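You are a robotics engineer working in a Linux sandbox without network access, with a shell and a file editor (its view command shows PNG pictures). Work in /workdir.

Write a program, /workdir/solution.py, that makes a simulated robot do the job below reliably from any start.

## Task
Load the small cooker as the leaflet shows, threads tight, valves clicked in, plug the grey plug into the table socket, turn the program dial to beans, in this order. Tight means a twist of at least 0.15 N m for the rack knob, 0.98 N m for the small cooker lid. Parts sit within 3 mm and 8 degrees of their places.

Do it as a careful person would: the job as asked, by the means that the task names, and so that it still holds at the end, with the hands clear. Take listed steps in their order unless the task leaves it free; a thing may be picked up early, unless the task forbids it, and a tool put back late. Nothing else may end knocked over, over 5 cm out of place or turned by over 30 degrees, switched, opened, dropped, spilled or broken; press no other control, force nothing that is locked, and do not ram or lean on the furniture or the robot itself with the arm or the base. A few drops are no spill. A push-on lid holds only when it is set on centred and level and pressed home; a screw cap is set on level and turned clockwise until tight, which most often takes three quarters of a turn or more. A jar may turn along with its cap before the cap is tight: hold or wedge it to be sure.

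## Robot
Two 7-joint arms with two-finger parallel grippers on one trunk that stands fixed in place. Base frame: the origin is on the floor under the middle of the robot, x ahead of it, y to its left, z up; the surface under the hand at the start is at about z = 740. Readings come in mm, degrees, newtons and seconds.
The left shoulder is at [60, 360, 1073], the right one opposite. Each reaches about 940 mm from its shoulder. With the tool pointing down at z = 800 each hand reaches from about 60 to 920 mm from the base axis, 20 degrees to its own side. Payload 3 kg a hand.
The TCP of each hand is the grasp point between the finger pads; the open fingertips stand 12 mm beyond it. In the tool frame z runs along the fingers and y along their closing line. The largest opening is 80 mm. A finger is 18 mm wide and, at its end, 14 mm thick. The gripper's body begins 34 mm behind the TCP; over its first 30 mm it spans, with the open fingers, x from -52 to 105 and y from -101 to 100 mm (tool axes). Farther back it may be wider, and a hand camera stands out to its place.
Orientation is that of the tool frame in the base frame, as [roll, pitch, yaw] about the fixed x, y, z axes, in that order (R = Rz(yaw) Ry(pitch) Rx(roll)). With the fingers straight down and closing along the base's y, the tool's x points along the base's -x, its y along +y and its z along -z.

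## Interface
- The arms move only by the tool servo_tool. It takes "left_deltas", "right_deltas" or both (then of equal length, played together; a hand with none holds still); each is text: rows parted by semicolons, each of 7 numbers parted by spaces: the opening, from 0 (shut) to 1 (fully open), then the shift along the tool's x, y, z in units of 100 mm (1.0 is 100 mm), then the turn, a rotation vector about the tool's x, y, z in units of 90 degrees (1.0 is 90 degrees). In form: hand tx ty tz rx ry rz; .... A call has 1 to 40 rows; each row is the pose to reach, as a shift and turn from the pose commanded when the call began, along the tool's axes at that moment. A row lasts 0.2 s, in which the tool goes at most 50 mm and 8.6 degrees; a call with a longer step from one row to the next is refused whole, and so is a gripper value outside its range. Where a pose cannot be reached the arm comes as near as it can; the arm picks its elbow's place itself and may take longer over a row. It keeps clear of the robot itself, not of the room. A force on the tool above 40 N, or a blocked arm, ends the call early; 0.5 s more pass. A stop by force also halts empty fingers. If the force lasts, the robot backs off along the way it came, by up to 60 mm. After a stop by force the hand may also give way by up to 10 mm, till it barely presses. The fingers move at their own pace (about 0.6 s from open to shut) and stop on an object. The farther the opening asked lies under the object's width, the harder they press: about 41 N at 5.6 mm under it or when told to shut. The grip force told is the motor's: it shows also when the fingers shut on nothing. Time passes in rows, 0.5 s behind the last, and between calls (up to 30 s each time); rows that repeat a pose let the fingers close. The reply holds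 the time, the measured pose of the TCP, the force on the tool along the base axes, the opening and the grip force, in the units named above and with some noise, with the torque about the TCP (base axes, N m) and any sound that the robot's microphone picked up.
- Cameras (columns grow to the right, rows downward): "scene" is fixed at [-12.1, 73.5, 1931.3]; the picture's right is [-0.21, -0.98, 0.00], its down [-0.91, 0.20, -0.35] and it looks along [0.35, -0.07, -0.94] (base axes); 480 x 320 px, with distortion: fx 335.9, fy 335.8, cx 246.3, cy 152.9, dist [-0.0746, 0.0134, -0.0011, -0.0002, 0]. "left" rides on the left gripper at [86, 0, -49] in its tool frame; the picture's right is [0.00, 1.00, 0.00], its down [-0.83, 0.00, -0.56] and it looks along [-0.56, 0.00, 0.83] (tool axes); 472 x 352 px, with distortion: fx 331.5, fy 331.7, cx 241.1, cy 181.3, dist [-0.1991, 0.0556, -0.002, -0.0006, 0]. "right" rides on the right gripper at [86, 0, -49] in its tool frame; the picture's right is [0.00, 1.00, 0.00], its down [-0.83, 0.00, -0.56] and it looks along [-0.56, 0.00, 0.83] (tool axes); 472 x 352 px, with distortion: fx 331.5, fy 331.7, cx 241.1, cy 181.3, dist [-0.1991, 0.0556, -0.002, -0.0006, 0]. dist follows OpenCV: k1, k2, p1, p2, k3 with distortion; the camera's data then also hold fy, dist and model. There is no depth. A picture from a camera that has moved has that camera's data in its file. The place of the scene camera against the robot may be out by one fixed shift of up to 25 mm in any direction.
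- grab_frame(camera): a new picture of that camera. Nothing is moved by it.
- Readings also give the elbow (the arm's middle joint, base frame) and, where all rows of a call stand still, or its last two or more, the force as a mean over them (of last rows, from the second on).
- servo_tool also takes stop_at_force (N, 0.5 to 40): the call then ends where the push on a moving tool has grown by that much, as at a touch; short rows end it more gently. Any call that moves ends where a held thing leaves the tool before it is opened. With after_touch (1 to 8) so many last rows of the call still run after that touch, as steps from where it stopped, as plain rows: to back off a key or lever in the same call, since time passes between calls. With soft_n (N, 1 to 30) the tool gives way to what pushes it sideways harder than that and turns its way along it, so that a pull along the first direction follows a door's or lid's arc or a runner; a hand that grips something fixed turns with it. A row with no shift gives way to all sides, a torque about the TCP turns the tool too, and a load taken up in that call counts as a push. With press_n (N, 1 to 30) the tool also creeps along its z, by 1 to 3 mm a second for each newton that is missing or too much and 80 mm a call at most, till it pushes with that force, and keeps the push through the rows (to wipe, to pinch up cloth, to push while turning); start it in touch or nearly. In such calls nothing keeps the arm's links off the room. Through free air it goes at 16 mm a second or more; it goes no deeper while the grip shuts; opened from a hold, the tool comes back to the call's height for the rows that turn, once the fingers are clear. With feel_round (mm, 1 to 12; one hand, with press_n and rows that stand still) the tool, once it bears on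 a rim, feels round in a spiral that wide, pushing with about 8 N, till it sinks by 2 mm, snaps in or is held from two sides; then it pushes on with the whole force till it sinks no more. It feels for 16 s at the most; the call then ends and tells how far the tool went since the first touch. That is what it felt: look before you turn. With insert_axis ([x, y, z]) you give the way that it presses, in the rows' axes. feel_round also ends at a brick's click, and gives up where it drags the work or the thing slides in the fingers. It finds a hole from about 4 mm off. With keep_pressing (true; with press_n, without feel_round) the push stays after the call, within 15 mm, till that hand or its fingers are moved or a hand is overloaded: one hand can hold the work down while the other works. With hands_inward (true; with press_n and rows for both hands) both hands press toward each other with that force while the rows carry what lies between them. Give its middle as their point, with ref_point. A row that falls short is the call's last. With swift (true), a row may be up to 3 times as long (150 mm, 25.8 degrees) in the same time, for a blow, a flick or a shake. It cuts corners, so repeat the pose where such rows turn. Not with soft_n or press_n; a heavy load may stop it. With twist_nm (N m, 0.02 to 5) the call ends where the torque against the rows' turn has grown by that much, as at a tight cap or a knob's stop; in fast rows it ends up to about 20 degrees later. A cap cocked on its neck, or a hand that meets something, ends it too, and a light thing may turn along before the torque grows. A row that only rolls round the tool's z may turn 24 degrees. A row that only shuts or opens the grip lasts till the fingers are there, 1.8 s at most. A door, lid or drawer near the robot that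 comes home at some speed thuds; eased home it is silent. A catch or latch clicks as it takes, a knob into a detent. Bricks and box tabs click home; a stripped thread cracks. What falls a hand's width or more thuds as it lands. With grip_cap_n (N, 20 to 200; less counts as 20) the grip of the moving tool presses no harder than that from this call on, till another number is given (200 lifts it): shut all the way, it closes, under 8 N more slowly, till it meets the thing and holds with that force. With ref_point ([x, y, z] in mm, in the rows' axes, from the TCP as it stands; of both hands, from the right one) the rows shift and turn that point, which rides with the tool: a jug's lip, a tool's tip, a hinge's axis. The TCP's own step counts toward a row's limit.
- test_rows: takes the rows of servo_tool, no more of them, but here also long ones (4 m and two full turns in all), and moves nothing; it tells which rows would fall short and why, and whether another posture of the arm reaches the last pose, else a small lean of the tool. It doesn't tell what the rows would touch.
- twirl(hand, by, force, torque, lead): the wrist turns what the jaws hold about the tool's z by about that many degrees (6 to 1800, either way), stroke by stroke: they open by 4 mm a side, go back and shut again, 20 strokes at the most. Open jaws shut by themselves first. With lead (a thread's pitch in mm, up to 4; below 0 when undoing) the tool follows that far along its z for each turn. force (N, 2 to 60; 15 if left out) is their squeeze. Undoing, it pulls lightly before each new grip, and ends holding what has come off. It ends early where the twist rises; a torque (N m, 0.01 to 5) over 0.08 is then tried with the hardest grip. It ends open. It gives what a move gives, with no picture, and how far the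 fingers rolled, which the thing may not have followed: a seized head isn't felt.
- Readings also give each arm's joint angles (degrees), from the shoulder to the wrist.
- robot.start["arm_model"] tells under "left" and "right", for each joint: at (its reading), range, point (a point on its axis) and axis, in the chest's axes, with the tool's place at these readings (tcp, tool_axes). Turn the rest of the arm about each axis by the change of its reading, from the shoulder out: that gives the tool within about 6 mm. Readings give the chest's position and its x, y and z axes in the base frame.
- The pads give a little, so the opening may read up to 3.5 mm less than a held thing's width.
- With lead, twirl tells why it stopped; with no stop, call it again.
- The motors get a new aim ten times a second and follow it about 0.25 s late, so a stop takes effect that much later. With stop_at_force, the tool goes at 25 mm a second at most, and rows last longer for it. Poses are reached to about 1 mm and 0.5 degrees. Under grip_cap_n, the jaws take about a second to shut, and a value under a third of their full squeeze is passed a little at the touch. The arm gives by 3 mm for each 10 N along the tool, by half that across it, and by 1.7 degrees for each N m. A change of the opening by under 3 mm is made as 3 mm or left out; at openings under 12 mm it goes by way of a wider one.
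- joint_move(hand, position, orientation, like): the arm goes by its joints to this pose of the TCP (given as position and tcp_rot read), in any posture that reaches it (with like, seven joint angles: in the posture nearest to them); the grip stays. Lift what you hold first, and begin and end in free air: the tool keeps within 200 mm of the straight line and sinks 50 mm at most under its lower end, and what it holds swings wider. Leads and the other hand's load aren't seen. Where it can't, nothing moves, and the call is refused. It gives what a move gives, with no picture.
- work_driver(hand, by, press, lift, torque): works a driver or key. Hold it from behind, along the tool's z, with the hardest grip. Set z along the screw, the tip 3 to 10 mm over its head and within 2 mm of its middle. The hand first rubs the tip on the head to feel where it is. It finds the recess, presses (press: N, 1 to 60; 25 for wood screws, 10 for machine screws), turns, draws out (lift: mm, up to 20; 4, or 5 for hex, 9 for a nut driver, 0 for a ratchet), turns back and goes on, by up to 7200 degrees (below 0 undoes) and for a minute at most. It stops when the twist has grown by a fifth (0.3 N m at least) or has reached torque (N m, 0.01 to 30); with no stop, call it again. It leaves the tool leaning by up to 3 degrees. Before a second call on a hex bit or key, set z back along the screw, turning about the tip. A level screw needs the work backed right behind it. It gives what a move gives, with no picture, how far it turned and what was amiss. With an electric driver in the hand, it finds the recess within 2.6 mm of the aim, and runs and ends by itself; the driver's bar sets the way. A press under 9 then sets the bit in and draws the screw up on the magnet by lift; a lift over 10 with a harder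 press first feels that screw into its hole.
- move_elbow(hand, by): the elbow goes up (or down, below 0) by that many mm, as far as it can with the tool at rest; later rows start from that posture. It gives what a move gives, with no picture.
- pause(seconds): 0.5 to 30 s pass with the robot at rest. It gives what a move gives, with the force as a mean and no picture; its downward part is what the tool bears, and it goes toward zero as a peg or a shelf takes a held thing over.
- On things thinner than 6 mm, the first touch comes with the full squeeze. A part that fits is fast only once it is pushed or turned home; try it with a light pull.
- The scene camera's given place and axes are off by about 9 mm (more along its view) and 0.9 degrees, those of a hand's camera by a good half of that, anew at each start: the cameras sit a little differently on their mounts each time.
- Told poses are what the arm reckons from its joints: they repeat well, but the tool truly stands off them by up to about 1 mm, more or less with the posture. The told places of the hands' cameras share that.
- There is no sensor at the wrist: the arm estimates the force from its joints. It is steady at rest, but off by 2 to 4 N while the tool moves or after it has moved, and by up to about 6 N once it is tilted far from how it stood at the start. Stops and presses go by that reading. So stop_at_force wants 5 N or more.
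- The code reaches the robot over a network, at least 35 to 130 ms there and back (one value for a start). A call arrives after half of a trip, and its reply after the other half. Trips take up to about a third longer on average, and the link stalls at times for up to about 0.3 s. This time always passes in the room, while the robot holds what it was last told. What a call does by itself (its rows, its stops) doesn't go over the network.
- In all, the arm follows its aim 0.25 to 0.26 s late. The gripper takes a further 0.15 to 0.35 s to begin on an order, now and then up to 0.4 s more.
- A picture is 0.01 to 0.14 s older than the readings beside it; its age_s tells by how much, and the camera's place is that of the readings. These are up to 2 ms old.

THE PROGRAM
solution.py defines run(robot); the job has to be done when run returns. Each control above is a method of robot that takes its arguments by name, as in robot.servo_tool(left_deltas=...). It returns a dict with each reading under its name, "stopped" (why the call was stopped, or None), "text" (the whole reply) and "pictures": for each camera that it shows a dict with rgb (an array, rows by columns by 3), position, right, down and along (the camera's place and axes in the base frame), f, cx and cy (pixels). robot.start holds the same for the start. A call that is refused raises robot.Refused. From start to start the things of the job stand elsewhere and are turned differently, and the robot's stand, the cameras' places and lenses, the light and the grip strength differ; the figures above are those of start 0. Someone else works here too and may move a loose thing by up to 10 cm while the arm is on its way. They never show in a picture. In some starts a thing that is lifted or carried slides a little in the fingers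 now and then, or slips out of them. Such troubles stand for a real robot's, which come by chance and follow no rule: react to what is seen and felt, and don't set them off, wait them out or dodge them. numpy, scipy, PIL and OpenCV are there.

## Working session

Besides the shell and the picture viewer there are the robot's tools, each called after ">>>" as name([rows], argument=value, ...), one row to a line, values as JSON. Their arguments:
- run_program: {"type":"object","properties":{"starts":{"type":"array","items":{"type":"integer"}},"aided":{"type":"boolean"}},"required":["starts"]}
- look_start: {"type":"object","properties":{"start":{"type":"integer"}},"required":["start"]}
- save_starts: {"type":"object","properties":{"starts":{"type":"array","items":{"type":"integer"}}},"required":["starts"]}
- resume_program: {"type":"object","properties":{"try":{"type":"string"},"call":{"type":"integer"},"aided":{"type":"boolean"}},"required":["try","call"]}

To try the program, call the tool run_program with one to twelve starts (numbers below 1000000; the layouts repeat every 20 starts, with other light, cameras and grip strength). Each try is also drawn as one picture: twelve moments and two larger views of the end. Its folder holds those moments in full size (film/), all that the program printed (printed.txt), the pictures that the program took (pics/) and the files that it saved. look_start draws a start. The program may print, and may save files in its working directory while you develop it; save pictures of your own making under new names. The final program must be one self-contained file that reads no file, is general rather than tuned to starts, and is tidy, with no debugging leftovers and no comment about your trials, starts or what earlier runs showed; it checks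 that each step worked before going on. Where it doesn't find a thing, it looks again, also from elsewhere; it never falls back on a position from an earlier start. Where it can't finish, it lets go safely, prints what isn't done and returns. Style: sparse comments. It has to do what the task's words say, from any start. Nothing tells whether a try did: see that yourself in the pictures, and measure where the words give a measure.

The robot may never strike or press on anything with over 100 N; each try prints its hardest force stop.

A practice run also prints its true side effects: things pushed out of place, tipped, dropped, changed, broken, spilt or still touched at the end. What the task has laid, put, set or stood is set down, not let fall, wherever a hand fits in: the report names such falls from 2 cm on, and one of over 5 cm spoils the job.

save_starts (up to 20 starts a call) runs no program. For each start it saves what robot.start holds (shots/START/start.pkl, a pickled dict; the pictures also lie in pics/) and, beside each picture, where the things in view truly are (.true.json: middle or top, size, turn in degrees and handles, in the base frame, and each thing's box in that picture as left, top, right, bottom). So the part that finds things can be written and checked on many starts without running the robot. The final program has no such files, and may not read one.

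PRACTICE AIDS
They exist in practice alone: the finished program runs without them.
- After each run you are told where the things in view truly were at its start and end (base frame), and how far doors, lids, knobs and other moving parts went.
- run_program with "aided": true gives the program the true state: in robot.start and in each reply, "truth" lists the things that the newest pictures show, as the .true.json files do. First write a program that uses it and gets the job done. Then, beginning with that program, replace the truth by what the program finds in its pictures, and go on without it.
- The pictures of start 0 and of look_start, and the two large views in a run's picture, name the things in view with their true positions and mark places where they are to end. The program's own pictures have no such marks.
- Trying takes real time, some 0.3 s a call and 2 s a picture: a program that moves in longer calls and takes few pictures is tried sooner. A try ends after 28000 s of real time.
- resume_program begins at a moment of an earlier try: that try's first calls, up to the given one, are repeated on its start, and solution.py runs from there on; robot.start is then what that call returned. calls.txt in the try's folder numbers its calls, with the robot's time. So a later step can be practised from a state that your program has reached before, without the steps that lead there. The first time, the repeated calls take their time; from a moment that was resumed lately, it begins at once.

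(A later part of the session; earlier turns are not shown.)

>>> run_program(starts=[5,2,15,19,16], aided=true)

```text
start 5: the program crashed; ended at 61 s after 42 calls; force stops 2, the hardest at 53 N; side effects: mini rack is still touched; picture: runs/010_start5/film.png
truly, at the start (base frame, mm): small inner pot middle [752.0, 249.0, 810.0], turned -88.0 degrees; pan rack middle [537.0, 251.0, 796.0], turned -6.0 degrees; bean pan middle [681.0, 486.0, 761.0], turned 138.0 degrees; rice pan middle [409.0, 499.0, 761.0], turned -52.0 degrees; drip cup middle [382.0, 110.0, 761.0], turned 23.0 degrees; rice spoon middle [569.0, -526.0, 747.0], turned -82.0 degrees; rack knob middle [459.0, 124.0, 751.0], turned 70.0 degrees; small cooker lid middle [492.0, -335.0, 786.0], turned -79.0 degrees; steam valve middle [474.0, 44.0, 752.0], turned -30.0 degrees; grey plug middle [735.0, -444.0, 752.0], turned -90.0 degrees; table socket middle [842.0, -444.0, 787.0], turned -90.0 degrees; program dial middle [513.0, -24.0, 827.0], turned to 0.0 degrees (shut 0.0, open 210.0); small cooker middle [638.0, -26.0, 832.0], turned -90.0 degrees; leaflet middle [928.0, -24.0, 1033.0], turned -90.0 degrees; small cooker cord middle [727.0, -274.0, 748.0]
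truly, at the end (base frame, mm): small inner pot middle [653.0, -21.0, 962.0], turned -89.0 degrees; pan rack middle [617.0, 17.0, 1058.0], turned 32.0 degrees; bean pan middle [681.0, 486.0, 761.0], turned 138.0 degrees; rice pan middle [409.0, 499.0, 761.0], turned -52.0 degrees; drip cup middle [382.0, 110.0, 761.0], turned 23.0 degrees; rice spoon middle [569.0, -526.0, 747.0], turned -82.0 degrees; rack knob middle [459.0, 124.0, 751.0], turned 70.0 degrees; small cooker lid middle [492.0, -335.0, 786.0], turned -79.0 degrees; steam valve middle [474.0, 44.0, 752.0], turned -30.0 degrees; float valve middle [383.0, -121.0, 747.0], turned -112.0 degrees; grey plug middle [735.0, -444.0, 752.0], turned -90.0 degrees; table socket middle [842.0, -444.0, 787.0], turned -90.0 degrees; program dial middle [514.0, -23.0, 827.0], turned to 0.0 degrees (shut 0.0, open 210.0); small cooker middle [639.0, -26.0, 832.0], turned -90.0 degrees; leaflet middle [928.0, -24.0, 1033.0], turned -90.0 degrees; pin block middle [420.0, -59.0, 748.0], turned -90.0 degrees
truly, parts that move: program dial turns from 0 (shut) to 210 (open) degrees: 0 at the start, 0 to 0 on the way, 0 at the end
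Traceback (most recent call last):
  File "solution.py", line 647, in run
    for a in [('pot', 72, 135, 30), ('rack', 65, 150, 40), ('bean pan', 123, 90, 50), ('rice pan', 123, 90, 50)]: x.drop(*a)
                                                                                                                  ~~~~~~^^^^
  File "solution.py", line 594, in drop
    a.travel(raised(p.leave, over), [p.leave]); snap(a, name[:5] + '_over', name)
    ~~~~~~~~^^^^^^^^^^^^^^^^^^^^^^^^^^^^^^^^^^
  File "solution.py", line 407, in travel
    raise Failed('the %s hand was stopped on its way (%s)' % (self.side, reply['stopped']))
<run_path>.Failed: the left hand was stopped on its way (stopped in row 14 (left hand): the force on the tool passed its limit at 40 N (the readings are from after the stop); the commanded pose is now the measured one)

start 2: the program ran to its end; ended at 127 s after 90 calls; force stops 0; side effects: none; picture: runs/010_start2/film.png
truly, at the start (base frame, mm): small inner pot middle [680.0, 189.0, 810.0], turned -93.0 degrees; pan rack middle [451.0, 198.0, 796.0], turned -180.0 degrees; bean pan middle [759.0, 440.0, 761.0], turned -57.0 degrees; rice pan middle [403.0, 422.0, 761.0], turned -149.0 degrees; drip cup middle [421.0, 45.0, 761.0], turned 62.0 degrees; rice spoon middle [562.0, -590.0, 747.0], turned -96.0 degrees; rack knob middle [320.0, 111.0, 751.0], turned 96.0 degrees; small cooker lid middle [432.0, -405.0, 786.0], turned -95.0 degrees; steam valve middle [325.0, -224.0, 752.0], turned -107.0 degrees; grey plug middle [685.0, -494.0, 752.0], turned -90.0 degrees; table socket middle [792.0, -494.0, 787.0], turned -90.0 degrees; program dial middle [463.0, -74.0, 827.0], turned to 0.0 degrees (shut 0.0, open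 210.0); small cooker cord middle [677.0, -324.0, 748.0]; small cooker middle [588.0, -76.0, 832.0], turned -90.0 degrees; leaflet middle [878.0, -74.0, 1033.0], turned -90.0 degrees
truly, at the end (base frame, mm): small inner pot middle [680.0, 189.0, 810.0], turned -93.0 degrees; pan rack middle [451.0, 198.0, 796.0], turned -180.0 degrees; bean pan middle [759.0, 440.0, 761.0], turned -57.0 degrees; rice pan middle [403.0, 422.0, 761.0], turned -149.0 degrees; drip cup middle [421.0, 45.0, 761.0], turned 62.0 degrees; rice spoon middle [562.0, -590.0, 747.0], turned -96.0 degrees; rack knob middle [320.0, 111.0, 751.0], turned 96.0 degrees; small cooker lid middle [590.0, -73.0, 972.0], turned -91.0 degrees; steam valve middle [645.0, -110.0, 986.0], turned -106.0 degrees; float valve middle [647.0, -34.0, 986.0], turned 43.0 degrees; grey plug middle [685.0, -494.0, 752.0], turned -90.0 degrees; table socket middle [792.0, -494.0, 787.0], turned -90.0 degrees; program dial middle [462.0, -70.0, 827.0], turned to 0.0 degrees (shut 0.0, open 210.0); leaflet middle [878.0, -74.0, 1033.0], turned -90.0 degrees; small cooker middle [587.0, -75.0, 832.0], turned -91.0 degrees; pin block middle [370.0, -109.0, 748.0], turned -90.0 degrees
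truly, parts that move: program dial turns from 0 (shut) to 210 (open) degrees: 0 at the start, 0 to 0 on the way, 0 at the end

start 15: the program crashed; ended at 23 s after 14 calls; force stops 0; side effects: none; picture: runs/010_start15/film.png
truly, at the start (base frame, mm): small inner pot middle [636.0, 247.0, 810.0], turned -93.0 degrees; pan rack middle [385.0, 225.0, 796.0], turned -88.0 degrees; bean pan middle [615.0, 494.0, 761.0], turned -50.0 degrees; rice pan middle [377.0, 424.0, 761.0], turned -87.0 degrees; drip cup middle [306.0, 43.0, 761.0], turned -169.0 degrees; rice spoon middle [340.0, -536.0, 747.0], turned -87.0 degrees; rack knob middle [258.0, 376.0, 751.0], turned -5.0 degrees; small cooker lid middle [395.0, -339.0, 786.0], turned -54.0 degrees; steam valve middle [263.0, 265.0, 752.0], turned 87.0 degrees; grey plug middle [635.0, -444.0, 752.0], turned -90.0 degrees; table socket middle [742.0, -444.0, 787.0], turned -90.0 degrees; program dial middle [413.0, -24.0, 827.0], turned to 0.0 degrees (shut 0.0, open 210.0); small cooker middle [538.0, -26.0, 832.0], turned -90.0 degrees; small cooker cord middle [627.0, -274.0, 748.0]; leaflet middle [828.0, -24.0, 1033.0], turned -90.0 degrees; pin block middle [320.0, -59.0, 748.0], turned -90.0 degrees
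truly, at the end (base frame, mm): small inner pot middle [636.0, 247.0, 810.0], turned -93.0 degrees; pan rack middle [385.0, 225.0, 796.0], turned -88.0 degrees; bean pan middle [615.0, 494.0, 761.0], turned -50.0 degrees; rice pan middle [377.0, 424.0, 761.0], turned -87.0 degrees; drip cup middle [306.0, 43.0, 761.0], turned -169.0 degrees; rice spoon middle [340.0, -536.0, 747.0], turned -87.0 degrees; rack knob middle [258.0, 376.0, 751.0], turned -5.0 degrees; small cooker lid middle [395.0, -339.0, 786.0], turned -54.0 degrees; steam valve middle [263.0, 265.0, 752.0], turned 87.0 degrees; float valve middle [314.0, -130.0, 747.0], turned -133.0 degrees; grey plug middle [635.0, -444.0, 752.0], turned -90.0 degrees; table socket middle [742.0, -444.0, 787.0], turned -90.0 degrees; program dial middle [413.0, -24.0, 827.0], turned to 0.0 degrees (shut 0.0, open 210.0); thumb nut middle [325.0, 805.0, 749.0], turned 90.0 degrees; crank nut middle [400.0, 810.0, 751.0], turned 90.0 degrees
truly, parts that move: program dial turns from 0 (shut) to 210 (open) degrees: 0 at the start, 0 to 0 on the way, 0 at the end
Traceback (most recent call last):
  File "solution.py", line 652, in run
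    x.holder('spoon', x.c @ SPOON_HOLDER, 45); x.holder('drip cup', x.c @ CUP_HOLDER, 20, grip_cap_n=25)
    ~~~~~~~~^^^^^^^^^^^^^^^^^^^^^^^^^^^^^^^^^
  File "solution.py", line 624, in holder
    p, a = s.take(name, s.spins(name, goal @ shift(z=-depth)), **k)
           ~~~~~~^^^^^^^^^^^^^^^^^^^^^^^^^^^^^^^^^^^^^^^^^^^^^^^^^^
  File "solution.py", line 583, in take
    a.travel(backed(p.take, 70), p.path()[1:]); snap(a, name[:5] + '_hover', name)
    ~~~~~~~~^^^^^^^^^^^^^^^^^^^^^^^^^^^^^^^^^^
  File "solution.py", line 410, in travel
    self.refold(goal, onward)
    ~~~~~~~~~~~^^^^^^^^^^^^^^
  File "solution.py", line 419, in refold
    self.go(goal, 45)
    ~~~~~~~^^^^^^^^^^
  File "solution.py", line 365, in go
    raise Failed('the %s hand did not get there (%s)' % (self.side, reply['stopped'] or 'out of reach'))
<run_path>.Failed: the right hand did not get there (out of reach)

start 19: the program ran to its end; ended at 46 s after 35 calls; force stops 0; side effects: none; picture: runs/010_start19/film.png
truly, at the start (base frame, mm): small inner pot middle [632.0, 288.0, 810.0], turned -93.0 degrees; pan rack middle [407.0, 287.0, 796.0], turned -153.0 degrees; bean pan middle [698.0, 571.0, 761.0], turned 35.0 degrees; rice pan middle [397.0, 501.0, 761.0], turned -93.0 degrees; drip cup middle [322.0, 79.0, 761.0], turned -177.0 degrees; rice spoon middle [515.0, -484.0, 747.0], turned -91.0 degrees; rack knob middle [314.0, -53.0, 751.0], turned 157.0 degrees; small cooker lid middle [445.0, -289.0, 786.0], turned -54.0 degrees; steam valve middle [404.0, 64.0, 752.0], turned 169.0 degrees; float valve middle [430.0, -26.0, 747.0], turned 31.0 degrees; grey plug middle [685.0, -394.0, 752.0], turned -90.0 degrees; table socket middle [792.0, -394.0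, 787.0], turned -90.0 degrees; program dial middle [463.0, 26.0, 827.0], turned to 0.0 degrees (shut 0.0, open 210.0); leaflet middle [878.0, 26.0, 1033.0], turned -90.0 degrees; small cooker middle [588.0, 24.0, 832.0], turned -90.0 degrees; small cooker cord middle [677.0, -224.0, 748.0]
truly, at the end (base frame, mm): small inner pot middle [632.0, 288.0, 810.0], turned -93.0 degrees; pan rack middle [407.0, 287.0, 796.0], turned -153.0 degrees; bean pan middle [698.0, 571.0, 761.0], turned 35.0 degrees; rice pan middle [397.0, 501.0, 761.0], turned -93.0 degrees; drip cup middle [322.0, 79.0, 761.0], turned -177.0 degrees; rice spoon middle [515.0, -484.0, 747.0], turned -91.0 degrees; rack knob middle [314.0, -53.0, 751.0], turned 157.0 degrees; small cooker lid middle [445.0, -289.0, 786.0], turned -54.0 degrees; steam valve middle [404.0, 64.0, 752.0], turned 169.0 degrees; float valve middle [430.0, -26.0, 747.0], turned 31.0 degrees; grey plug middle [770.0, -394.0, 787.0], turned -90.0 degrees; table socket middle [792.0, -394.0, 787.0], turned -90.0 degrees; program dial middle [463.0, 26.0, 827.0], turned to 0.0 degrees (shut 0.0, open 210.0); small cooker cord middle [718.0, -225.0, 758.0]; phone cradle middle [638.0, -812.0, 788.0], turned -102.0 degrees; small cooker middle [588.0, 24.0, 832.0], turned -90.0 degrees
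truly, parts that move: program dial turns from 0 (shut) to 210 (open) degrees: 0 at the start, 0 to 0 on the way, 0 at the end

start 16: the program ran to its end; ended at 101 s after 82 calls; force stops 0; side effects: none; picture: runs/010_start16/film.png
truly, at the start (base frame, mm): small inner pot middle [685.0, 215.0, 810.0], turned -95.0 degrees; pan rack middle [371.0, 28.0, 796.0], turned 9.0 degrees; bean pan middle [702.0, 454.0, 761.0], turned 95.0 degrees; rice pan middle [422.0, 369.0, 761.0], turned 11.0 degrees; drip cup middle [333.0, -240.0, 761.0], turned 108.0 degrees; rice spoon middle [482.0, -657.0, 747.0], turned -87.0 degrees; rack knob middle [427.0, 201.0, 751.0], turned -38.0 degrees; small cooker lid middle [437.0, -426.0, 786.0], turned -13.0 degrees; steam valve middle [433.0, 144.0, 752.0], turned 80.0 degrees; grey plug middle [685.0, -544.0, 752.0], turned -90.0 degrees; table socket middle [792.0, -544.0, 787.0], turned -90.0 degrees; program dial middle [463.0, -124.0, 827.0], turned to 0.0 degrees (shut 0.0, open 210.0); small cooker middle [588.0, -126.0, 832.0], turned -90.0 degrees; small cooker cord middle [677.0, -374.0, 748.0]; pin block middle [370.0, -159.0, 748.0], turned -90.0 degrees; leaflet middle [878.0, -124.0, 1033.0], turned -90.0 degrees
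truly, at the end (base frame, mm): small inner pot middle [685.0, 215.0, 810.0], turned -95.0 degrees; pan rack middle [371.0, 28.0, 796.0], turned 9.0 degrees; bean pan middle [702.0, 454.0, 761.0], turned 95.0 degrees; rice pan middle [422.0, 369.0, 761.0], turned 11.0 degrees; drip cup middle [323.0, -243.0, 761.0], turned 111.0 degrees; rice spoon middle [482.0, -657.0, 747.0], turned -87.0 degrees; rack knob middle [427.0, 201.0, 751.0], turned -38.0 degrees; small cooker lid middle [437.0, -426.0, 786.0], turned -13.0 degrees; steam valve middle [433.0, 144.0, 752.0], turned 80.0 degrees; float valve middle [435.0, -200.0, 747.0], turned -176.0 degrees; grey plug middle [685.0, -544.0, 752.0], turned -90.0 degrees; table socket middle [792.0, -544.0, 787.0], turned -90.0 degrees; program dial middle [462.0, -123.0, 827.0], turned to 210.0 degrees (shut 0.0, open 210.0); pin block middle [370.0, -159.0, 748.0], turned -90.0 degrees; small cooker middle [587.0, -126.0, 832.0], turned -90.0 degrees; small cooker cord middle [676.0, -374.0, 748.0]
truly, parts that move: program dial turns from 0 (shut) to 210 (open) degrees: 0 at the start, 0 to 210 on the way, 210 at the end
```

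```bash
cd /workdir; cut -c1-420 runs/010_start2/log.txt | sed -n '12,200p'
```

```text
#12 t22 servo_ r  p[419.6, -404.1, 893.9] r[180.0, -0.1, -95.1] F[1.4, 0.7, -0.9] M[0.22, 0.03, 0.19] gap 55.0 q[22, -13, -32, 163, -14, 29, -82] 
    TRUTH 013_lid_hover small cooker lid [432.0, -405.0, 786.0] -95.0 0 [740.0, 832.0] 
#14 t23 servo_ r  p[420.2, -403.6, 844.5] r[179.8, 0.4, -95.1] F[1.7, -0.4, 1.0] M[0.28, 0.1, 0.23] gap 55.0 q[27, -1, -34, 163, -1, 19, -92] 
#15 t24 servo_ r  p[420.0, -404.1, 843.9] r[-180.0, -0.1, -94.6] F[0.4, -0.9, -0.4] M[0.26, 0.06, 0.14] gap 55.0 q[27, -1, -34, 163, -2, 18, -91] 
#16 t25 servo_ r {'stop_at_force': 10} p[419.1, -404.1, 824.3] r[-180.0, 0.0, -95.1] F[0.7, -0.2, 1.5] M[0.29, 0.05, 0.34] gap 55.0 q[27, 4, -32, 162, 8, 14, -98] 
#17 t27 servo_ r  p[419.1, -404.1, 824.3] r[180.0, 0.0, -95.2] F[0.8, -0.9, 1.5] M[0.55, -0.07, 0.28] gap 17.6 q[27, 4, -32, 162, 8, 14, -98] 
    TRUTH 018_lid_shut small cooker lid [431.0, -405.0, 786.0] -95.0 0 [740.0, 832.0] 
#19 t29 servo_ r  p[419.8, -404.4, 883.5] r[180.0, 0.1, -95.0] F[0.4, -1.0, -6.9] M[0.34, 0.03, 0.02] gap 17.6 q[26, -11, -36, 163, -14, 27, -82] 
    TRUTH 020_lid_lift small cooker lid [432.0, -405.0, 845.0] -95.0 0 [799.0, 892.0] 
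#21 t33 servo_ r  p[579.2, -80.1, 1040.0] r[-180.0, -0.3, -53.9] F[0.9, -0.5, -7.8] M[0.17, 0.08, 0.15] gap 17.6 q[43, 9, -16, 112, 2, 59, -99] 
#22 t34 servo_ r  p[579.8, -81.4, 1039.8] r[-180.0, 0.2, -54.0] F[1.1, -1.4, -7.0] M[0.21, 0.15, 0.11] gap 17.6 q[43, 9, -16, 112, 3, 59, -100] 
#23 t35 servo_ r  p[581.0, -81.2, 1040.6] r[-180.0, 0.2, -54.0] F[1.3, -1.2, -7.4] M[0.24, 0.14, 0.07] gap 17.6 q[43, 9, -16, 112, 3, 59, -100] 
    TRUTH 024_lid_over small cooker lid [590.0, -74.0, 1002.0] -54.0 0 [956.0, 1049.0] 
#25 t38 servo_ r {'stop_at_force': 14} p[580.1, -81.3, 1010.5] r[-179.8, 0.1, -54.0] F[2.7, -0.1, -4.9] M[0.21, 0.34, 0.17] gap 17.6 q[42, 11, -15, 114, 4, 55, -100] stopped in row 14 (right hand): the force on the tool changed by as much as was asked; the commanded pose now lies on the row's line, as far along as the tool got
    TRUTH 026_lid_on small cooker lid [590.0, -74.0, 972.0] -54.0 0 [926.0, 1018.0] 
#27 t40 servo_ r {'press_n': 8, 'twist_nm': 1.3} p[578.7, -78.5, 1010.3] r[-179.8, 0.1, -68.5] F[-0.3, -0.1, 1.2] M[0.51, -0.04, 0.37] gap 17.6 q[43, 11, -16, 114, 4, 55, -86] 
    TRUTH 028_lid_tw small cooker lid [590.0, -74.0, 972.0] -68.0 0 [926.0, 1018.0] 
    TRUTH 028_lid_tw small cooker [588.0, -76.0, 832.0] -90.0 0 [740.0, 925.0] 
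#29 t43 servo_ r {'press_n': 8, 'twist_nm': 1.3} p[577.9, -75.8, 1009.9] r[-179.8, 0.0, -82.8] F[-2.1, -2.3, 1.6] M[0.42, 0.02, 0.89] gap 17.7 q[44, 11, -16, 114, 4, 55, -71] 
    TRUTH 030_lid_tw small cooker lid [590.0, -74.0, 972.0] -82.0 0 [926.0, 1018.0] 
    TRUTH 030_lid_tw small cooker [588.0, -76.0, 832.0] -90.0 0 [740.0, 925.0] 
#31 t45 servo_ r {'press_n': 8, 'twist_nm': 1.3} p[577.9, -73.3, 1009.8] r[-179.8, -0.4, -97.1] F[-1.6, -4.3, 1.8] M[0.48, -0.16, 1.01] gap 19.7 q[45, 12, -17, 114, 4, 55, -56] 
    TRUTH 032_lid_tw small cooker lid [590.0, -74.0, 972.0] -90.0 0 [926.0, 1018.0] 
    TRUTH 032_lid_tw small cooker [588.0, -76.0, 832.0] -90.0 0 [740.0, 925.0] 
#33 t48 servo_ r {'press_n': 8, 'twist_nm': 1.3} p[577.3, -69.8, 1009.5] r[-179.9, -0.4, -111.9] F[-4.3, -4.5, 1.6] M[0.42, 0.2, 1.69] gap 25.1 q[46, 12, -18, 113, 4, 56, -42] 
    TRUTH 034_lid_tw small cooker lid [590.0, -73.0, 972.0] -91.0 0 [926.0, 1018.0] 
    TRUTH 034_lid_tw small cooker [587.0, -75.0, 832.0] -91.0 0 [740.0, 925.0] 
#35 t50 servo_ r  p[577.4, -70.1, 1009.7] r[-179.9, -0.4, -111.0] F[0.5, -1.5, 1.3] M[0.2, -0.02, 0.1] gap 55.3 q[46, 12, -18, 113, 4, 56, -42] 
#36 t51 servo_ r  p[578.9, -69.0, 1067.6] r[-179.9, -0.4, -111.0] F[1.7, 0.1, 1.2] M[0.17, 0.02, 0.09] gap 55.3 q[46, 9, -17, 108, 3, 64, -42] 
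    TRUTH 037_lid_done small cooker lid [590.0, -73.0, 972.0] -91.0 0 [926.0, 1018.0] 
    TRUTH 037_lid_done small cooker [587.0, -75.0, 832.0] -91.0 0 [740.0, 925.0] 
PLAN steam valve right 6.834651658995721 [ 325. -224.  764.] [ 646.  -109.   997.4] 54.99999999999994
#38 t60 servo_ r  p[364.5, -265.8, 803.8] r[179.7, -55.1, 133.4] F[1.0, -0.8, -0.1] M[-0.09, -0.03, -0.16] gap 48.3 q[32, 24, -31, 142, 50, 75, 5] 
#39 t60 servo_ r  p[364.6, -265.7, 803.8] r[179.7, -55.0, 133.4] F[0.2, -0.4, -0.6] M[-0.08, -0.1, -0.13] gap 48.3 q[32, 24, -31, 142, 50, 75, 5] 
#40 t62 servo_ r  p[364.1, -265.9, 804.3] r[-179.4, -54.9, 132.3] F[1.1, -2.1, -1.6] M[0.12, 0.19, -0.18] gap 48.3 q[32, 24, -31, 142, 50, 75, 6] 
    TRUTH 041_steam_hover steam valve [325.0, -224.0, 752.0] -107.0 0 [740.0, 764.0] 
#42 t63 servo_ r  p[336.1, -235.7, 775.9] r[179.9, -54.8, 133.0] F[0.6, -2.6, 0.3] M[0.1, -0.17, -0.19] gap 48.3 q[34, 27, -27, 146, 56, 70, 2] 
#43 t64 servo_ r  p[335.9, -235.8, 775.8] r[179.9, -54.8, 132.9] F[0.6, -2.9, 0.4] M[0.11, -0.17, -0.2] gap 48.3 q[34, 27, -27, 146, 56, 70, 2] 
#44 t65 servo_ r {'stop_at_force': 10} p[324.7, -224.6, 764.1] r[-179.7, -55.5, 132.6] F[1.2, -1.1, -0.5] M[-0.02, -0.24, -0.27] gap 48.3 q[34, 28, -25, 146, 59, 70, 1] 
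#45 t67 servo_ r  p[324.8, -224.5, 764.0] r[-179.7, -55.5, 133.0] F[0.2, -0.4, -0.5] M[0.01, -0.28, -0.4] gap 25.9 q[34, 28, -25, 146, 59, 70, 1] 
    TRUTH 046_steam_shut steam valve [325.0, -224.0, 752.0] -107.0 0 [740.0, 764.0] 
#47 t68 servo_ r  p[358.6, -260.7, 798.7] r[179.5, -55.0, 133.5] F[2.6, -1.3, -1.2] M[0.06, 0.0, -0.13] gap 25.9 q[31, 25, -30, 143, 50, 74, 4] 
    TRUTH 048_steam_lift steam valve [359.0, -260.0, 786.0] -107.0 1 [774.0, 799.0] 
#49 t72 servo_ r  p[646.5, -108.3, 1035.9] r[-179.8, -55.0, 133.8] F[1.4, -0.7, 0.4] M[-0.12, -0.07, -0.11] gap 25.9 q[28, 40, -27, 75, 57, 109, 45] 
#50 t74 servo_ r  p[646.1, -108.7, 1038.3] r[-179.8, -54.9, 133.8] F[1.9, -1.6, 0.2] M[-0.04, 0.04, -0.23] gap 25.9 q[28, 40, -27, 75, 57, 110, 46] 
#51 t74 servo_ r  p[645.9, -108.8, 1036.9] r[-179.8, -55.0, 133.8] F[1.4, -0.9, 0.0] M[0.05, 0.01, -0.06] gap 25.9 q[28, 40, -27, 75, 57, 110, 45] 
    TRUTH 052_steam_over small cooker lid [590.0, -73.0, 972.0] -91.0 0 [926.0, 1018.0] 
    TRUTH 052_steam_over steam valve [646.0, -108.0, 1025.0] -106.0 0 [1013.0, 1037.0] 
#53 t76 servo_ r  p[646.1, -109.2, 1013.0] r[-179.8, -55.0, 133.8] F[0.9, -2.4, -0.7] M[0.04, -0.11, -0.2] gap 25.9 q[28, 41, -27, 76, 56, 108, 44] 
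#54 t76 servo_ r  p[646.0, -109.1, 1013.0] r[-179.8, -55.0, 133.8] F[1.0, -2.5, -0.8] M[0.06, -0.11, -0.2] gap 25.9 q[28, 41, -27, 76, 56, 108, 44] 
    TRUTH 055_steam_near steam valve [646.0, -109.0, 1001.0] -106.0 1 [989.0, 1014.0] 
#56 t78 servo_ r {'stop_at_force': 6} p[645.6, -109.2, 1010.3] r[-179.7, -55.1, 133.7] F[-0.2, -1.6, 0.3] M[0.02, -0.05, -0.36] gap 25.9 q[28, 41, -26, 76, 56, 108, 44] stopped in row 4 (right hand): the force on the tool changed by as much as was asked; the commanded pose now lies on the row's line, as far along as the tool got
    TRUTH 057_steam_touch steam valve [646.0, -109.0, 998.0] -106.0 0 [986.0, 1010.0] 
#58 t82 servo_ r {'press_n': 22, 'feel_round': 3, 'insert_axis': [-0.8201518758737723, 0.0029957350996568377, 0.5721380306114474]} p[644.6, -110.2, 997.3] r[-179.6, -55.4, 133.8] F[0.8, -3.3, 1.9] M[0.14, 0.08, -0.4] gap 25.9 q[27, 42, -26, 77, 56, 107, 43] the right tool went since the first touch: [-0.9, -1.0, -12.9] | heard: snap | stopped in row 5 (right hand): it sank and bears again, or is held from two sides; 
    TRUTH 059_steam_in steam valve [645.0, -110.0, 986.0] -106.0 0 [974.0, 998.0] 
#60 t84 servo_ r  p[644.6, -110.2, 997.3] r[-179.6, -55.4, 133.8] F[0.7, -3.2, 0.9] M[0.14, 0.06, -0.41] gap 38.9 q[27, 42, -26, 77, 56, 107, 43] 
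#61 t85 servo_ r  p[644.8, -110.7, 1057.1] r[180.0, -55.6, 134.1] F[1.4, -1.9, -0.7] M[0.03, -0.06, -0.33] gap 38.9 q[26, 39, -25, 74, 56, 111, 47] 
    TRUTH 062_steam_done steam valve [645.0, -110.0, 986.0] -106.0 0 [974.0, 998.0] 
    TRUTH 062_steam_done small cooker [587.0, -75.0, 832.0] -91.0 0 [740.0, 925.0] 
PLAN float valve left 15.658210755681438 [ 404.8 -244.3  756.3] [653.3 -26.3 993.3] 35.0
#63 t89 servo_ r  p[330.1, -619.7, 1149.4] r[179.9, 0.1, 134.9] F[0.8, 0.5, 0.9] M[0.23, 0.08, 0.2] gap 38.9 q[9, -47, -40, 138, -28, 82, 28] 
#64 t90 servo_ r  p[329.9, -619.8, 1150.7] r[179.9, 0.1, 134.9] F[0.8, 0.4, 0.4] M[0.18, -0.02, 0.21] gap 38.9 q[9, -47, -40, 138, -28, 82, 28] 
#65 t91 servo_ r  p[330.0, -621.1, 1149.2] r[-179.9, -0.1, 135.2] F[1.4, -0.7, -0.1] M[0.23, 0.05, 0.11] gap 38.9 q[9, -46, -41, 137, -28, 82, 28] 
#66 t100 servo_ l  p[372.1, -221.1, 813.3] r[-179.6, -34.9, -35.2] F[-2.6, 0.5, 2.2] M[-0.02, 0.02, 0.05] gap 31.6 q[53, 37, 6, 110, -90, 16, -73] 
#67 t101 servo_ l  p[372.3, -220.9, 813.4] r[179.5, -35.0, -34.6] F[-3.1, -0.4, 1.3] M[0.1, -0.16, 0.14] gap 31.6 q[53, 38, 6, 110, -91, 16, -72] 
#68 t102 servo_ l  p[371.3, -221.2, 813.6] r[-180.0, -35.3, -34.9] F[-1.7, -0.4, 1.3] M[0.11, -0.07, 0.16] gap 31.6 q[54, 37, 6, 110, -91, 16, -71] 
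    TRUTH 069_float_hover float valve [413.0, -250.0, 747.0] 145.0 91 [740.0, 754.0] 
#70 t103 servo_ l  p[395.7, -237.4, 773.0] r[-179.6, -34.9, -35.6] F[-2.0, -0.6, 0.7] M[0.09, -0.18, 0.09] gap 31.6 q[53, 46, 5, 101, -92, 15, -73] 
#71 t104 servo_ l  p[395.7, -238.4, 772.5] r[179.9, -34.6, -34.8] F[-2.7, -0.5, 1.1] M[0.19, -0.18, 0.13] gap 31.6 q[53, 46, 5, 101, -91, 15, -73] 
#72 t106 servo_ l {'stop_at_force': 10} p[404.4, -244.1, 756.2] r[-180.0, -35.3, -34.9] F[-2.5, 0.8, 2.6] M[0.03, -0.11, 0.15] gap 31.6 q[53, 49, 5, 98, -93, 15, -72] 
#73 t107 servo_ l  p[404.3, -244.1, 756.1] r[-180.0, -35.3, -34.9] F[-2.5, 0.8, 2.7] M[0.03, -0.12, 0.16] gap 12.3 q[53, 49, 5, 98, -93, 15, -72] 
    TRUTH 074_float_shut float valve [413.0, -250.0, 747.0] -151.0 91 [740.0, 755.0] 
#75 t109 servo_ l  p[376.7, -225.0, 805.3] r[179.8, -34.9, -34.9] F[-2.0, -1.1, 0.5] M[0.32, -0.22, 0.11] gap 12.3 q[53, 39, 6, 108, -91, 16, -72] 
    TRUTH 076_float_lift float valve [386.0, -231.0, 796.0] -139.0 90 [789.0, 803.0] 
#77 t114 servo_ l  p[653.3, -25.7, 1034.1] r[179.7, 54.8, 43.5] F[-0.8, -0.2, -0.7] M[-0.08, 0.11, 0.09] gap 12.3 q[8, 50, 22, 59, 34, 96, -115] 
#78 t115 servo_ l  p[653.6, -26.6, 1032.8] r[-179.9, 55.3, 44.3] F[-0.4, -1.3, -1.4] M[-0.19, 0.19, 0.09] gap 12.3 q[8, 51, 22, 59, 34, 95, -114] 
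#79 t116 servo_ l  p[653.6, -26.5, 1034.0] r[179.7, 54.8, 43.9] F[-0.8, -0.8, -1.9] M[-0.19, 0.15, 0.17] gap 12.3 q[8, 50, 22, 59, 34, 95, -114] 
    TRUTH 080_float_over small cooker lid [590.0, -73.0, 972.0] -91.0 0 [926.0, 1018.0] 
    TRUTH 080_float_over float valve [647.0, -33.0, 1023.0] 42.0 1 [1011.0, 1035.0] 
#81 t117 servo_ l  p[653.0, -26.2, 1006.6] r[-179.5, 54.9, 44.1] F[-1.5, 0.0, -0.4] M[-0.13, -0.08, 0.23] gap 12.3 q[8, 52, 22, 60, 33, 94, -116] 
#82 t118 servo_ l  p[652.7, -26.1, 1007.3] r[179.8, 55.1, 44.1] F[-0.5, 0.0, -1.4] M[-0.12, 0.02, 0.14] gap 12.3 q[8, 51, 22, 61, 34, 93, -116] 
    TRUTH 083_float_near float valve [646.0, -32.0, 996.0] 42.0 1 [984.0, 1008.0] 
#84 t120 servo_ l {'stop_at_force': 6} p[653.0, -27.4, 1004.5] r[179.5, 55.3, 43.9] F[-0.4, -1.8, -0.4] M[-0.45, 0.04, 0.41] gap 12.1 q[8, 51, 22, 61, 34, 92, -116] stopped in row 4 (left hand): the force on the tool changed by as much as was asked; the commanded pose now lies on the row's line, as far along as the tool got
    TRUTH 085_float_touch float valve [646.0, -33.0, 994.0] 43.0 1 [982.0, 1006.0] 
#86 t123 servo_ l {'press_n': 22, 'feel_round': 3, 'insert_axis': [0.8221440410307372, -0.004967837969716615, 0.5692578470109619]} p[653.4, -26.8, 997.1] r[178.8, 57.1, 43.9] F[-2.1, -1.6, 2.4] M[-0.07, 0.1, 0.14] gap 12.3 q[7, 52, 22, 62, 35, 92, -117] the left tool went since the first touch: [0.4, 0.4, -5.5] | stopped in row 5 (left hand): it sank and bears again, or is held from two sides; the commanded pose is n
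    TRUTH 087_float_in float valve [647.0, -34.0, 986.0] 43.0 3 [974.0, 999.0] 
#88 t125 servo_ l  p[653.4, -26.8, 997.1] r[178.9, 57.1, 44.1] F[-1.5, -0.5, -1.0] M[-0.09, 0.09, 0.16] gap 27.3 q[7, 52, 22, 62, 35, 92, -117] 
#89 t126 servo_ l  p[653.8, -26.9, 1056.9] r[178.9, 57.0, 44.1] F[-1.9, 0.1, -1.0] M[-0.1, 0.11, 0.29] gap 27.3 q[6, 50, 24, 58, 35, 96, -113] 
    TRUTH 090_float_done float valve [647.0, -34.0, 986.0] 43.0 3 [974.0, 999.0] 
    TRUTH 090_float_done small cooker [587.0, -75.0, 832.0] -91.0 0 [740.0, 925.0] 
```

```bash
cd /workdir; f() { sed -e 's/; the commanded pose.*//' -e 's/servo_ //' -e 's/the force on the tool changed by as much as was asked/FORCE/' -e 's/, /,/g' $1 | cut -c1-330; }; f runs/010_start19/log.txt | sed -n '12,200p'; echo; f runs/010_start15/log.txt | sed -n '9,200p'; echo; f runs/010_start5/log.txt | sed -n '10,200p'
```

```text
#12 t22 r  p[636.6,-394.4,815.9] r[-179.9,-35.1,0.1] F[0.7,0.2,1.2] M[-0.03,-0.19,0.22] gap 48.1 q[13,32,-11,117,140,4,47] 
#13 t24 r  p[636.2,-393.7,814.9] r[-179.9,-35.1,0.1] F[0.3,0.7,0.7] M[-0.02,-0.31,0.21] gap 48.1 q[14,32,-11,117,140,4,47] 
    TRUTH 014_plug_hover grey plug [685.0,-394.0,752.0] -90.0 90 [740.0,764.0] 
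#15 t25 r  p[664.6,-394.0,774.7] r[179.8,-34.7,-0.2] F[0.4,-0.5,0.3] M[-0.01,-0.3,0.21] gap 48.1 q[13,40,-11,109,140,4,48] 
#16 t26 r  p[665.7,-394.6,774.6] r[-179.9,-35.1,0.1] F[0.7,0.0,-0.1] M[-0.06,-0.17,0.23] gap 48.1 q[13,40,-11,109,139,5,48] 
#17 t27 r {'stop_at_force': 10} p[676.0,-394.2,757.6] r[-179.9,-35.1,0.1] F[0.6,0.1,1.5] M[-0.15,-0.19,0.39] gap 48.1 q[13,44,-11,106,139,6,49] 
#18 t29 r  p[676.0,-394.1,757.3] r[-179.9,-35.1,-0.3] F[1.3,0.2,1.4] M[-0.14,-0.07,0.31] gap 26.5 q[13,44,-11,106,140,5,49] 
    TRUTH 019_plug_shut grey plug [685.0,-394.0,752.0] -90.0 90 [740.0,764.0] 
#20 t31 r  p[642.8,-394.1,807.9] r[179.8,-34.9,0.4] F[0.8,0.8,-0.2] M[0.07,-0.11,0.07] gap 26.5 q[14,33,-11,115,139,4,48] 
    TRUTH 021_plug_lift grey plug [652.0,-394.0,802.0] -89.0 90 [790.0,815.0] 
#22 t32 r  p[719.3,-393.4,792.3] r[-179.9,-35.0,-0.3] F[0.8,0.7,0.4] M[-0.25,-0.13,0.25] gap 26.5 q[2,44,3,98,123,-5,59] 
#23 t33 r  p[719.7,-394.8,793.6] r[180.0,-35.0,0.2] F[0.6,0.4,0.3] M[-0.1,-0.13,0.15] gap 26.5 q[0,44,4,98,122,-5,59] 
#24 t34 r  p[719.5,-393.8,792.6] r[-179.9,-35.0,-0.2] F[0.9,1.0,1.1] M[-0.12,-0.04,0.08] gap 26.5 q[2,44,3,98,123,-5,59] 
    TRUTH 025_plug_over grey plug [729.0,-394.0,787.0] -90.0 90 [775.0,799.0] 
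#26 t35 r  p[739.8,-394.2,792.5] r[-179.9,-35.0,-0.2] F[0.6,-1.4,1.6] M[-0.1,0.07,0.27] gap 26.5 q[-5,48,12,93,116,-10,61] 
#27 t36 r  p[740.8,-393.7,792.7] r[179.6,-35.1,0.5] F[1.1,-1.0,1.8] M[-0.02,-0.04,0.2] gap 26.5 q[-5,48,12,93,116,-10,61] 
    TRUTH 028_plug_near grey plug [750.0,-394.0,787.0] -89.0 90 [775.0,799.0] 
#29 t38 r {'stop_at_force': 7} p[749.8,-394.1,792.1] r[179.7,-35.2,0.4] F[0.0,-0.9,1.2] M[-0.06,-0.2,0.28] gap 26.5 q[-9,50,17,90,113,-13,61] stopped in row 7 (right hand): FORCE
    TRUTH 030_plug_touch grey plug [759.0,-394.0,787.0] -89.0 90 [775.0,799.0] 
#31 t42 r {'press_n': 30,'feel_round': 3,'insert_axis': [0.8171249850903662,0.00396305939273349,0.5764469211482696]} p[760.8,-393.7,792.9] r[179.9,-33.7,0.0] F[-3.6,-1.0,2.4] M[-0.12,-0.21,0.23] gap 26.5 q[-18,57,31,83,111,-22,53] the right tool went since the first touch: [10.7,0.2,0.5] | heard: snap | stopped in row 5 (right h
    TRUTH 032_plug_in grey plug [770.0,-394.0,787.0] -90.0 89 [775.0,800.0] 
#33 t44 r  p[760.8,-393.7,792.9] r[179.8,-33.7,0.1] F[-0.2,-0.5,1.8] M[-0.14,-0.14,0.22] gap 45.5 q[-18,57,31,83,111,-23,53] 
#34 t46 r  p[728.4,-393.2,842.6] r[179.8,-33.7,0.1] F[0.5,0.0,1.5] M[-0.16,-0.13,0.14] gap 45.5 q[-20,45,30,95,113,-20,56] 
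    TRUTH 035_plug_done grey plug [770.0,-394.0,787.0] -90.0 89 [775.0,800.0] 
    TRUTH 035_plug_done small cooker [588.0,24.0,832.0] -90.0 0 [740.0,925.0] 

#10 t16 r  p[330.2,-620.6,1150.4] r[179.7,0.2,135.0] F[0.6,1.1,-1.0] M[-0.14,0.16,-0.09] gap 80.0 q[-18,-36,-21,139,-12,76,13] 
PLAN spoon right 16.12895211650882 [ 320.  -537.   756.3] [472.5 103.  930. ] 20.0
#11 t18 r  p[330.2,-620.6,1150.4] r[179.7,0.1,135.0] F[0.6,1.0,-0.9] M[-0.11,0.16,-0.12] gap 36.1 q[-18,-36,-21,139,-12,76,13] 
#12 t20 joint_ r  p[296.5,-538.7,1130.0] r[-179.9,19.8,-176.9] F[0.4,-0.6,1.7] M[0.04,0.12,0.21] gap 36.1 q[-64,-62,14,160,31,72,-67] 
#13 t23 r  p[296.9,-539.1,954.9] r[-180.0,20.2,-177.0] F[2.5,-0.6,0.5] M[0.0,0.24,0.14] gap 36.1 q[-105,-97,69,174,90,103,-98] 
#14 t23 r  p[297.8,-539.6,949.9] r[179.7,19.8,-177.0] F[2.0,1.1,1.1] M[-0.1,0.21,0.24] gap 36.1 q[-104,-95,70,174,90,100,-98] 

PLAN pot left 6.095137133874737 [772.7 338.6 867. ] [663.8  64.9 939. ] 0.0
#11 t21 l  p[771.9,337.4,936.8] r[-179.8,0.0,166.9] F[-0.4,-0.1,0.4] M[-0.11,-0.1,0.05] gap 40.0 q[7,37,-6,85,5,58,-14] 
#12 t22 l  p[772.9,338.6,936.9] r[179.9,-0.3,166.9] F[0.2,-1.0,0.0] M[-0.05,-0.11,0.06] gap 40.0 q[7,37,-7,85,4,59,-14] 
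#13 t23 l  p[772.9,338.8,937.2] r[-179.8,0.1,166.9] F[0.6,-0.4,0.4] M[-0.14,-0.08,0.08] gap 40.0 q[7,37,-6,85,5,58,-14] 
    TRUTH 014_pot_hover small inner pot [752.0,249.0,810.0] -88.0 0 [740.0,880.0] 
#15 t24 l  p[772.3,338.5,886.9] r[179.9,0.2,166.9] F[-0.9,1.8,-0.7] M[-0.44,-0.13,0.31] gap 40.0 q[7,41,-6,87,5,53,-14] 
#16 t25 l  p[772.3,338.5,887.0] r[179.9,0.2,166.9] F[-0.6,1.9,-0.7] M[-0.44,-0.09,0.3] gap 40.0 q[7,41,-6,87,5,53,-14] 
#17 t27 l {'stop_at_force': 10} p[773.2,338.9,866.9] r[-179.7,-0.1,167.4] F[0.0,1.4,-0.3] M[-0.37,0.04,0.27] gap 40.0 q[6,43,-6,86,5,52,-14] 
#18 t29 l  p[773.3,338.5,867.0] r[-179.9,-0.5,167.5] F[1.6,0.5,-1.4] M[-0.44,0.2,0.26] gap 3.8 q[6,43,-6,86,5,52,-14] 
    TRUTH 019_pot_shut small inner pot [751.0,250.0,810.0] -89.0 0 [740.0,880.0] 
#20 t30 l  p[772.7,340.3,926.7] r[179.6,0.1,166.8] F[-0.5,1.7,-8.5] M[0.56,0.06,0.17] gap 8.1 q[7,38,-6,86,4,57,-14] 
    TRUTH 021_pot_lift small inner pot [739.0,274.0,848.0] -94.0 20 [738.0,958.0] 
#22 t34 l  p[663.6,64.2,1076.0] r[-179.5,0.1,164.8] F[0.5,-0.1,-4.0] M[0.22,-0.16,0.14] gap 3.8 q[27,22,-1,88,1,70,10] 
#23 t35 l  p[664.2,64.9,1073.9] r[179.9,-0.1,165.2] F[-0.5,0.4,-5.5] M[0.15,-0.25,0.21] gap 3.8 q[27,22,-1,88,0,70,11] 
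#24 t36 l  p[663.8,64.7,1073.7] r[179.9,0.1,165.2] F[0.3,0.4,-6.7] M[0.19,-0.15,0.23] gap 3.8 q[27,22,-1,88,0,70,11] 
    TRUTH 025_pot_over small inner pot [624.0,-15.0,1012.0] -96.0 12 [915.0,1109.0] 
#26 t40 l  p[680.6,71.5,999.8] r[-175.7,1.1,167.9] F[5.2,0.8,4.6] M[-0.84,0.35,0.86] gap 6.4 q[24,26,0,93,5,59,10] stops so far: 1,the hardest at 53 N | stopped in row 13 (left hand): the force on the tool passed its limit at 53 N (the readings are from after the stop)
#27 t41 l {'stop_at_force': 8} p[684.7,70.7,1002.5] r[-174.0,1.1,168.9] F[5.6,-1.3,0.1] M[-0.8,-0.01,0.59] gap 4.9 q[24,27,0,92,6,59,9] stops so far: 1,the hardest at 53 N | stopped in row 4 (left hand): FORCE
#28 t43 l  p[685.3,69.9,1005.1] r[-173.2,1.5,169.8] F[0.6,-0.1,0.6] M[-0.25,0.14,0.17] gap 29.9 q[23,26,0,92,7,58,10] stops so far: 1,the hardest at 53 N
#29 t45 l  p[681.7,82.5,1087.9] r[-173.2,1.6,169.8] F[0.7,0.1,-0.9] M[-0.27,0.05,0.08] gap 29.9 q[22,21,0,88,7,68,10] stops so far: 1,the hardest at 53 N
    TRUTH 030_pot_done small inner pot [654.0,-23.0,966.0] -87.0 30 [854.0,1077.0] 
    TRUTH 030_pot_done small cooker [638.0,-26.0,832.0] -90.0 0 [740.0,925.0] 
PLAN rack left 5.140105504299688 [537. 251. 845.] [640. -24. 910.] 8.537736562175269e-07
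#31 t48 l  p[536.4,250.8,914.8] r[-179.8,-0.1,113.8] F[-0.2,-0.6,0.6] M[0.1,-0.08,0.21] gap 49.9 q[13,4,0,139,0,37,-53] stops so far: 1,the hardest at 53 N
#32 t49 l  p[537.5,251.1,914.6] r[-179.8,-0.1,114.3] F[0.7,0.3,-0.2] M[0.01,-0.02,0.29] gap 49.9 q[13,5,0,139,0,37,-53] stops so far: 1,the hardest at 53 N
#33 t50 l  p[537.4,251.1,914.7] r[179.6,0.3,113.8] F[0.4,0.3,-0.6] M[0.05,-0.04,0.26] gap 49.9 q[13,4,0,139,0,36,-54] stops so far: 1,the hardest at 53 N
    TRUTH 034_rack_hover pan rack [537.0,251.0,796.0] -6.0 0 [740.0,852.0] 
#35 t52 l  p[535.8,251.6,865.2] r[-179.8,-0.1,113.8] F[-0.8,1.0,0.1] M[-0.09,-0.01,0.25] gap 49.9 q[12,11,0,140,0,29,-53] stops so far: 1,the hardest at 53 N
#36 t53 l  p[537.4,250.4,865.3] r[-179.8,-0.1,114.3] F[0.7,0.1,-1.7] M[-0.05,0.15,0.23] gap 49.9 q[13,11,0,140,0,30,-53] stops so far: 1,the hardest at 53 N
#37 t54 l {'stop_at_force': 10} p[537.2,251.3,845.5] r[179.8,0.2,114.0] F[0.5,1.1,-1.6] M[-0.25,-0.01,0.38] gap 49.9 q[12,14,0,140,0,26,-53] stops so far: 1,the hardest at 53 N
#38 t56 l  p[537.1,251.2,845.5] r[179.9,0.1,114.0] F[0.4,0.6,-1.2] M[-0.22,0.03,0.37] gap 11.0 q[12,14,0,140,0,26,-53] stops so far: 1,the hardest at 53 N
    TRUTH 039_rack_shut pan rack [537.0,251.0,796.0] -6.0 0 [740.0,852.0] 
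#40 t57 l  p[537.0,251.1,904.7] r[179.9,0.2,114.0] F[1.1,-0.5,-1.9] M[0.01,0.06,0.05] gap 11.0 q[12,6,1,140,0,35,-53] stops so far: 1,the hardest at 53 N
    TRUTH 041_rack_lift pan rack [537.0,251.0,855.0] -6.0 0 [799.0,911.0] 
#42 t61 l  p[639.0,-18.2,1070.2] r[179.8,-4.4,120.8] F[-3.1,5.0,1.5] M[0.07,0.17,0.26] gap 11.0 q[26,30,10,77,-7,78,-22] stops so far: 2,the hardest at 53 N | stopped in row 14 (left hand): the force on the tool passed its limit at 40 N (the readings are from after the stop)
```

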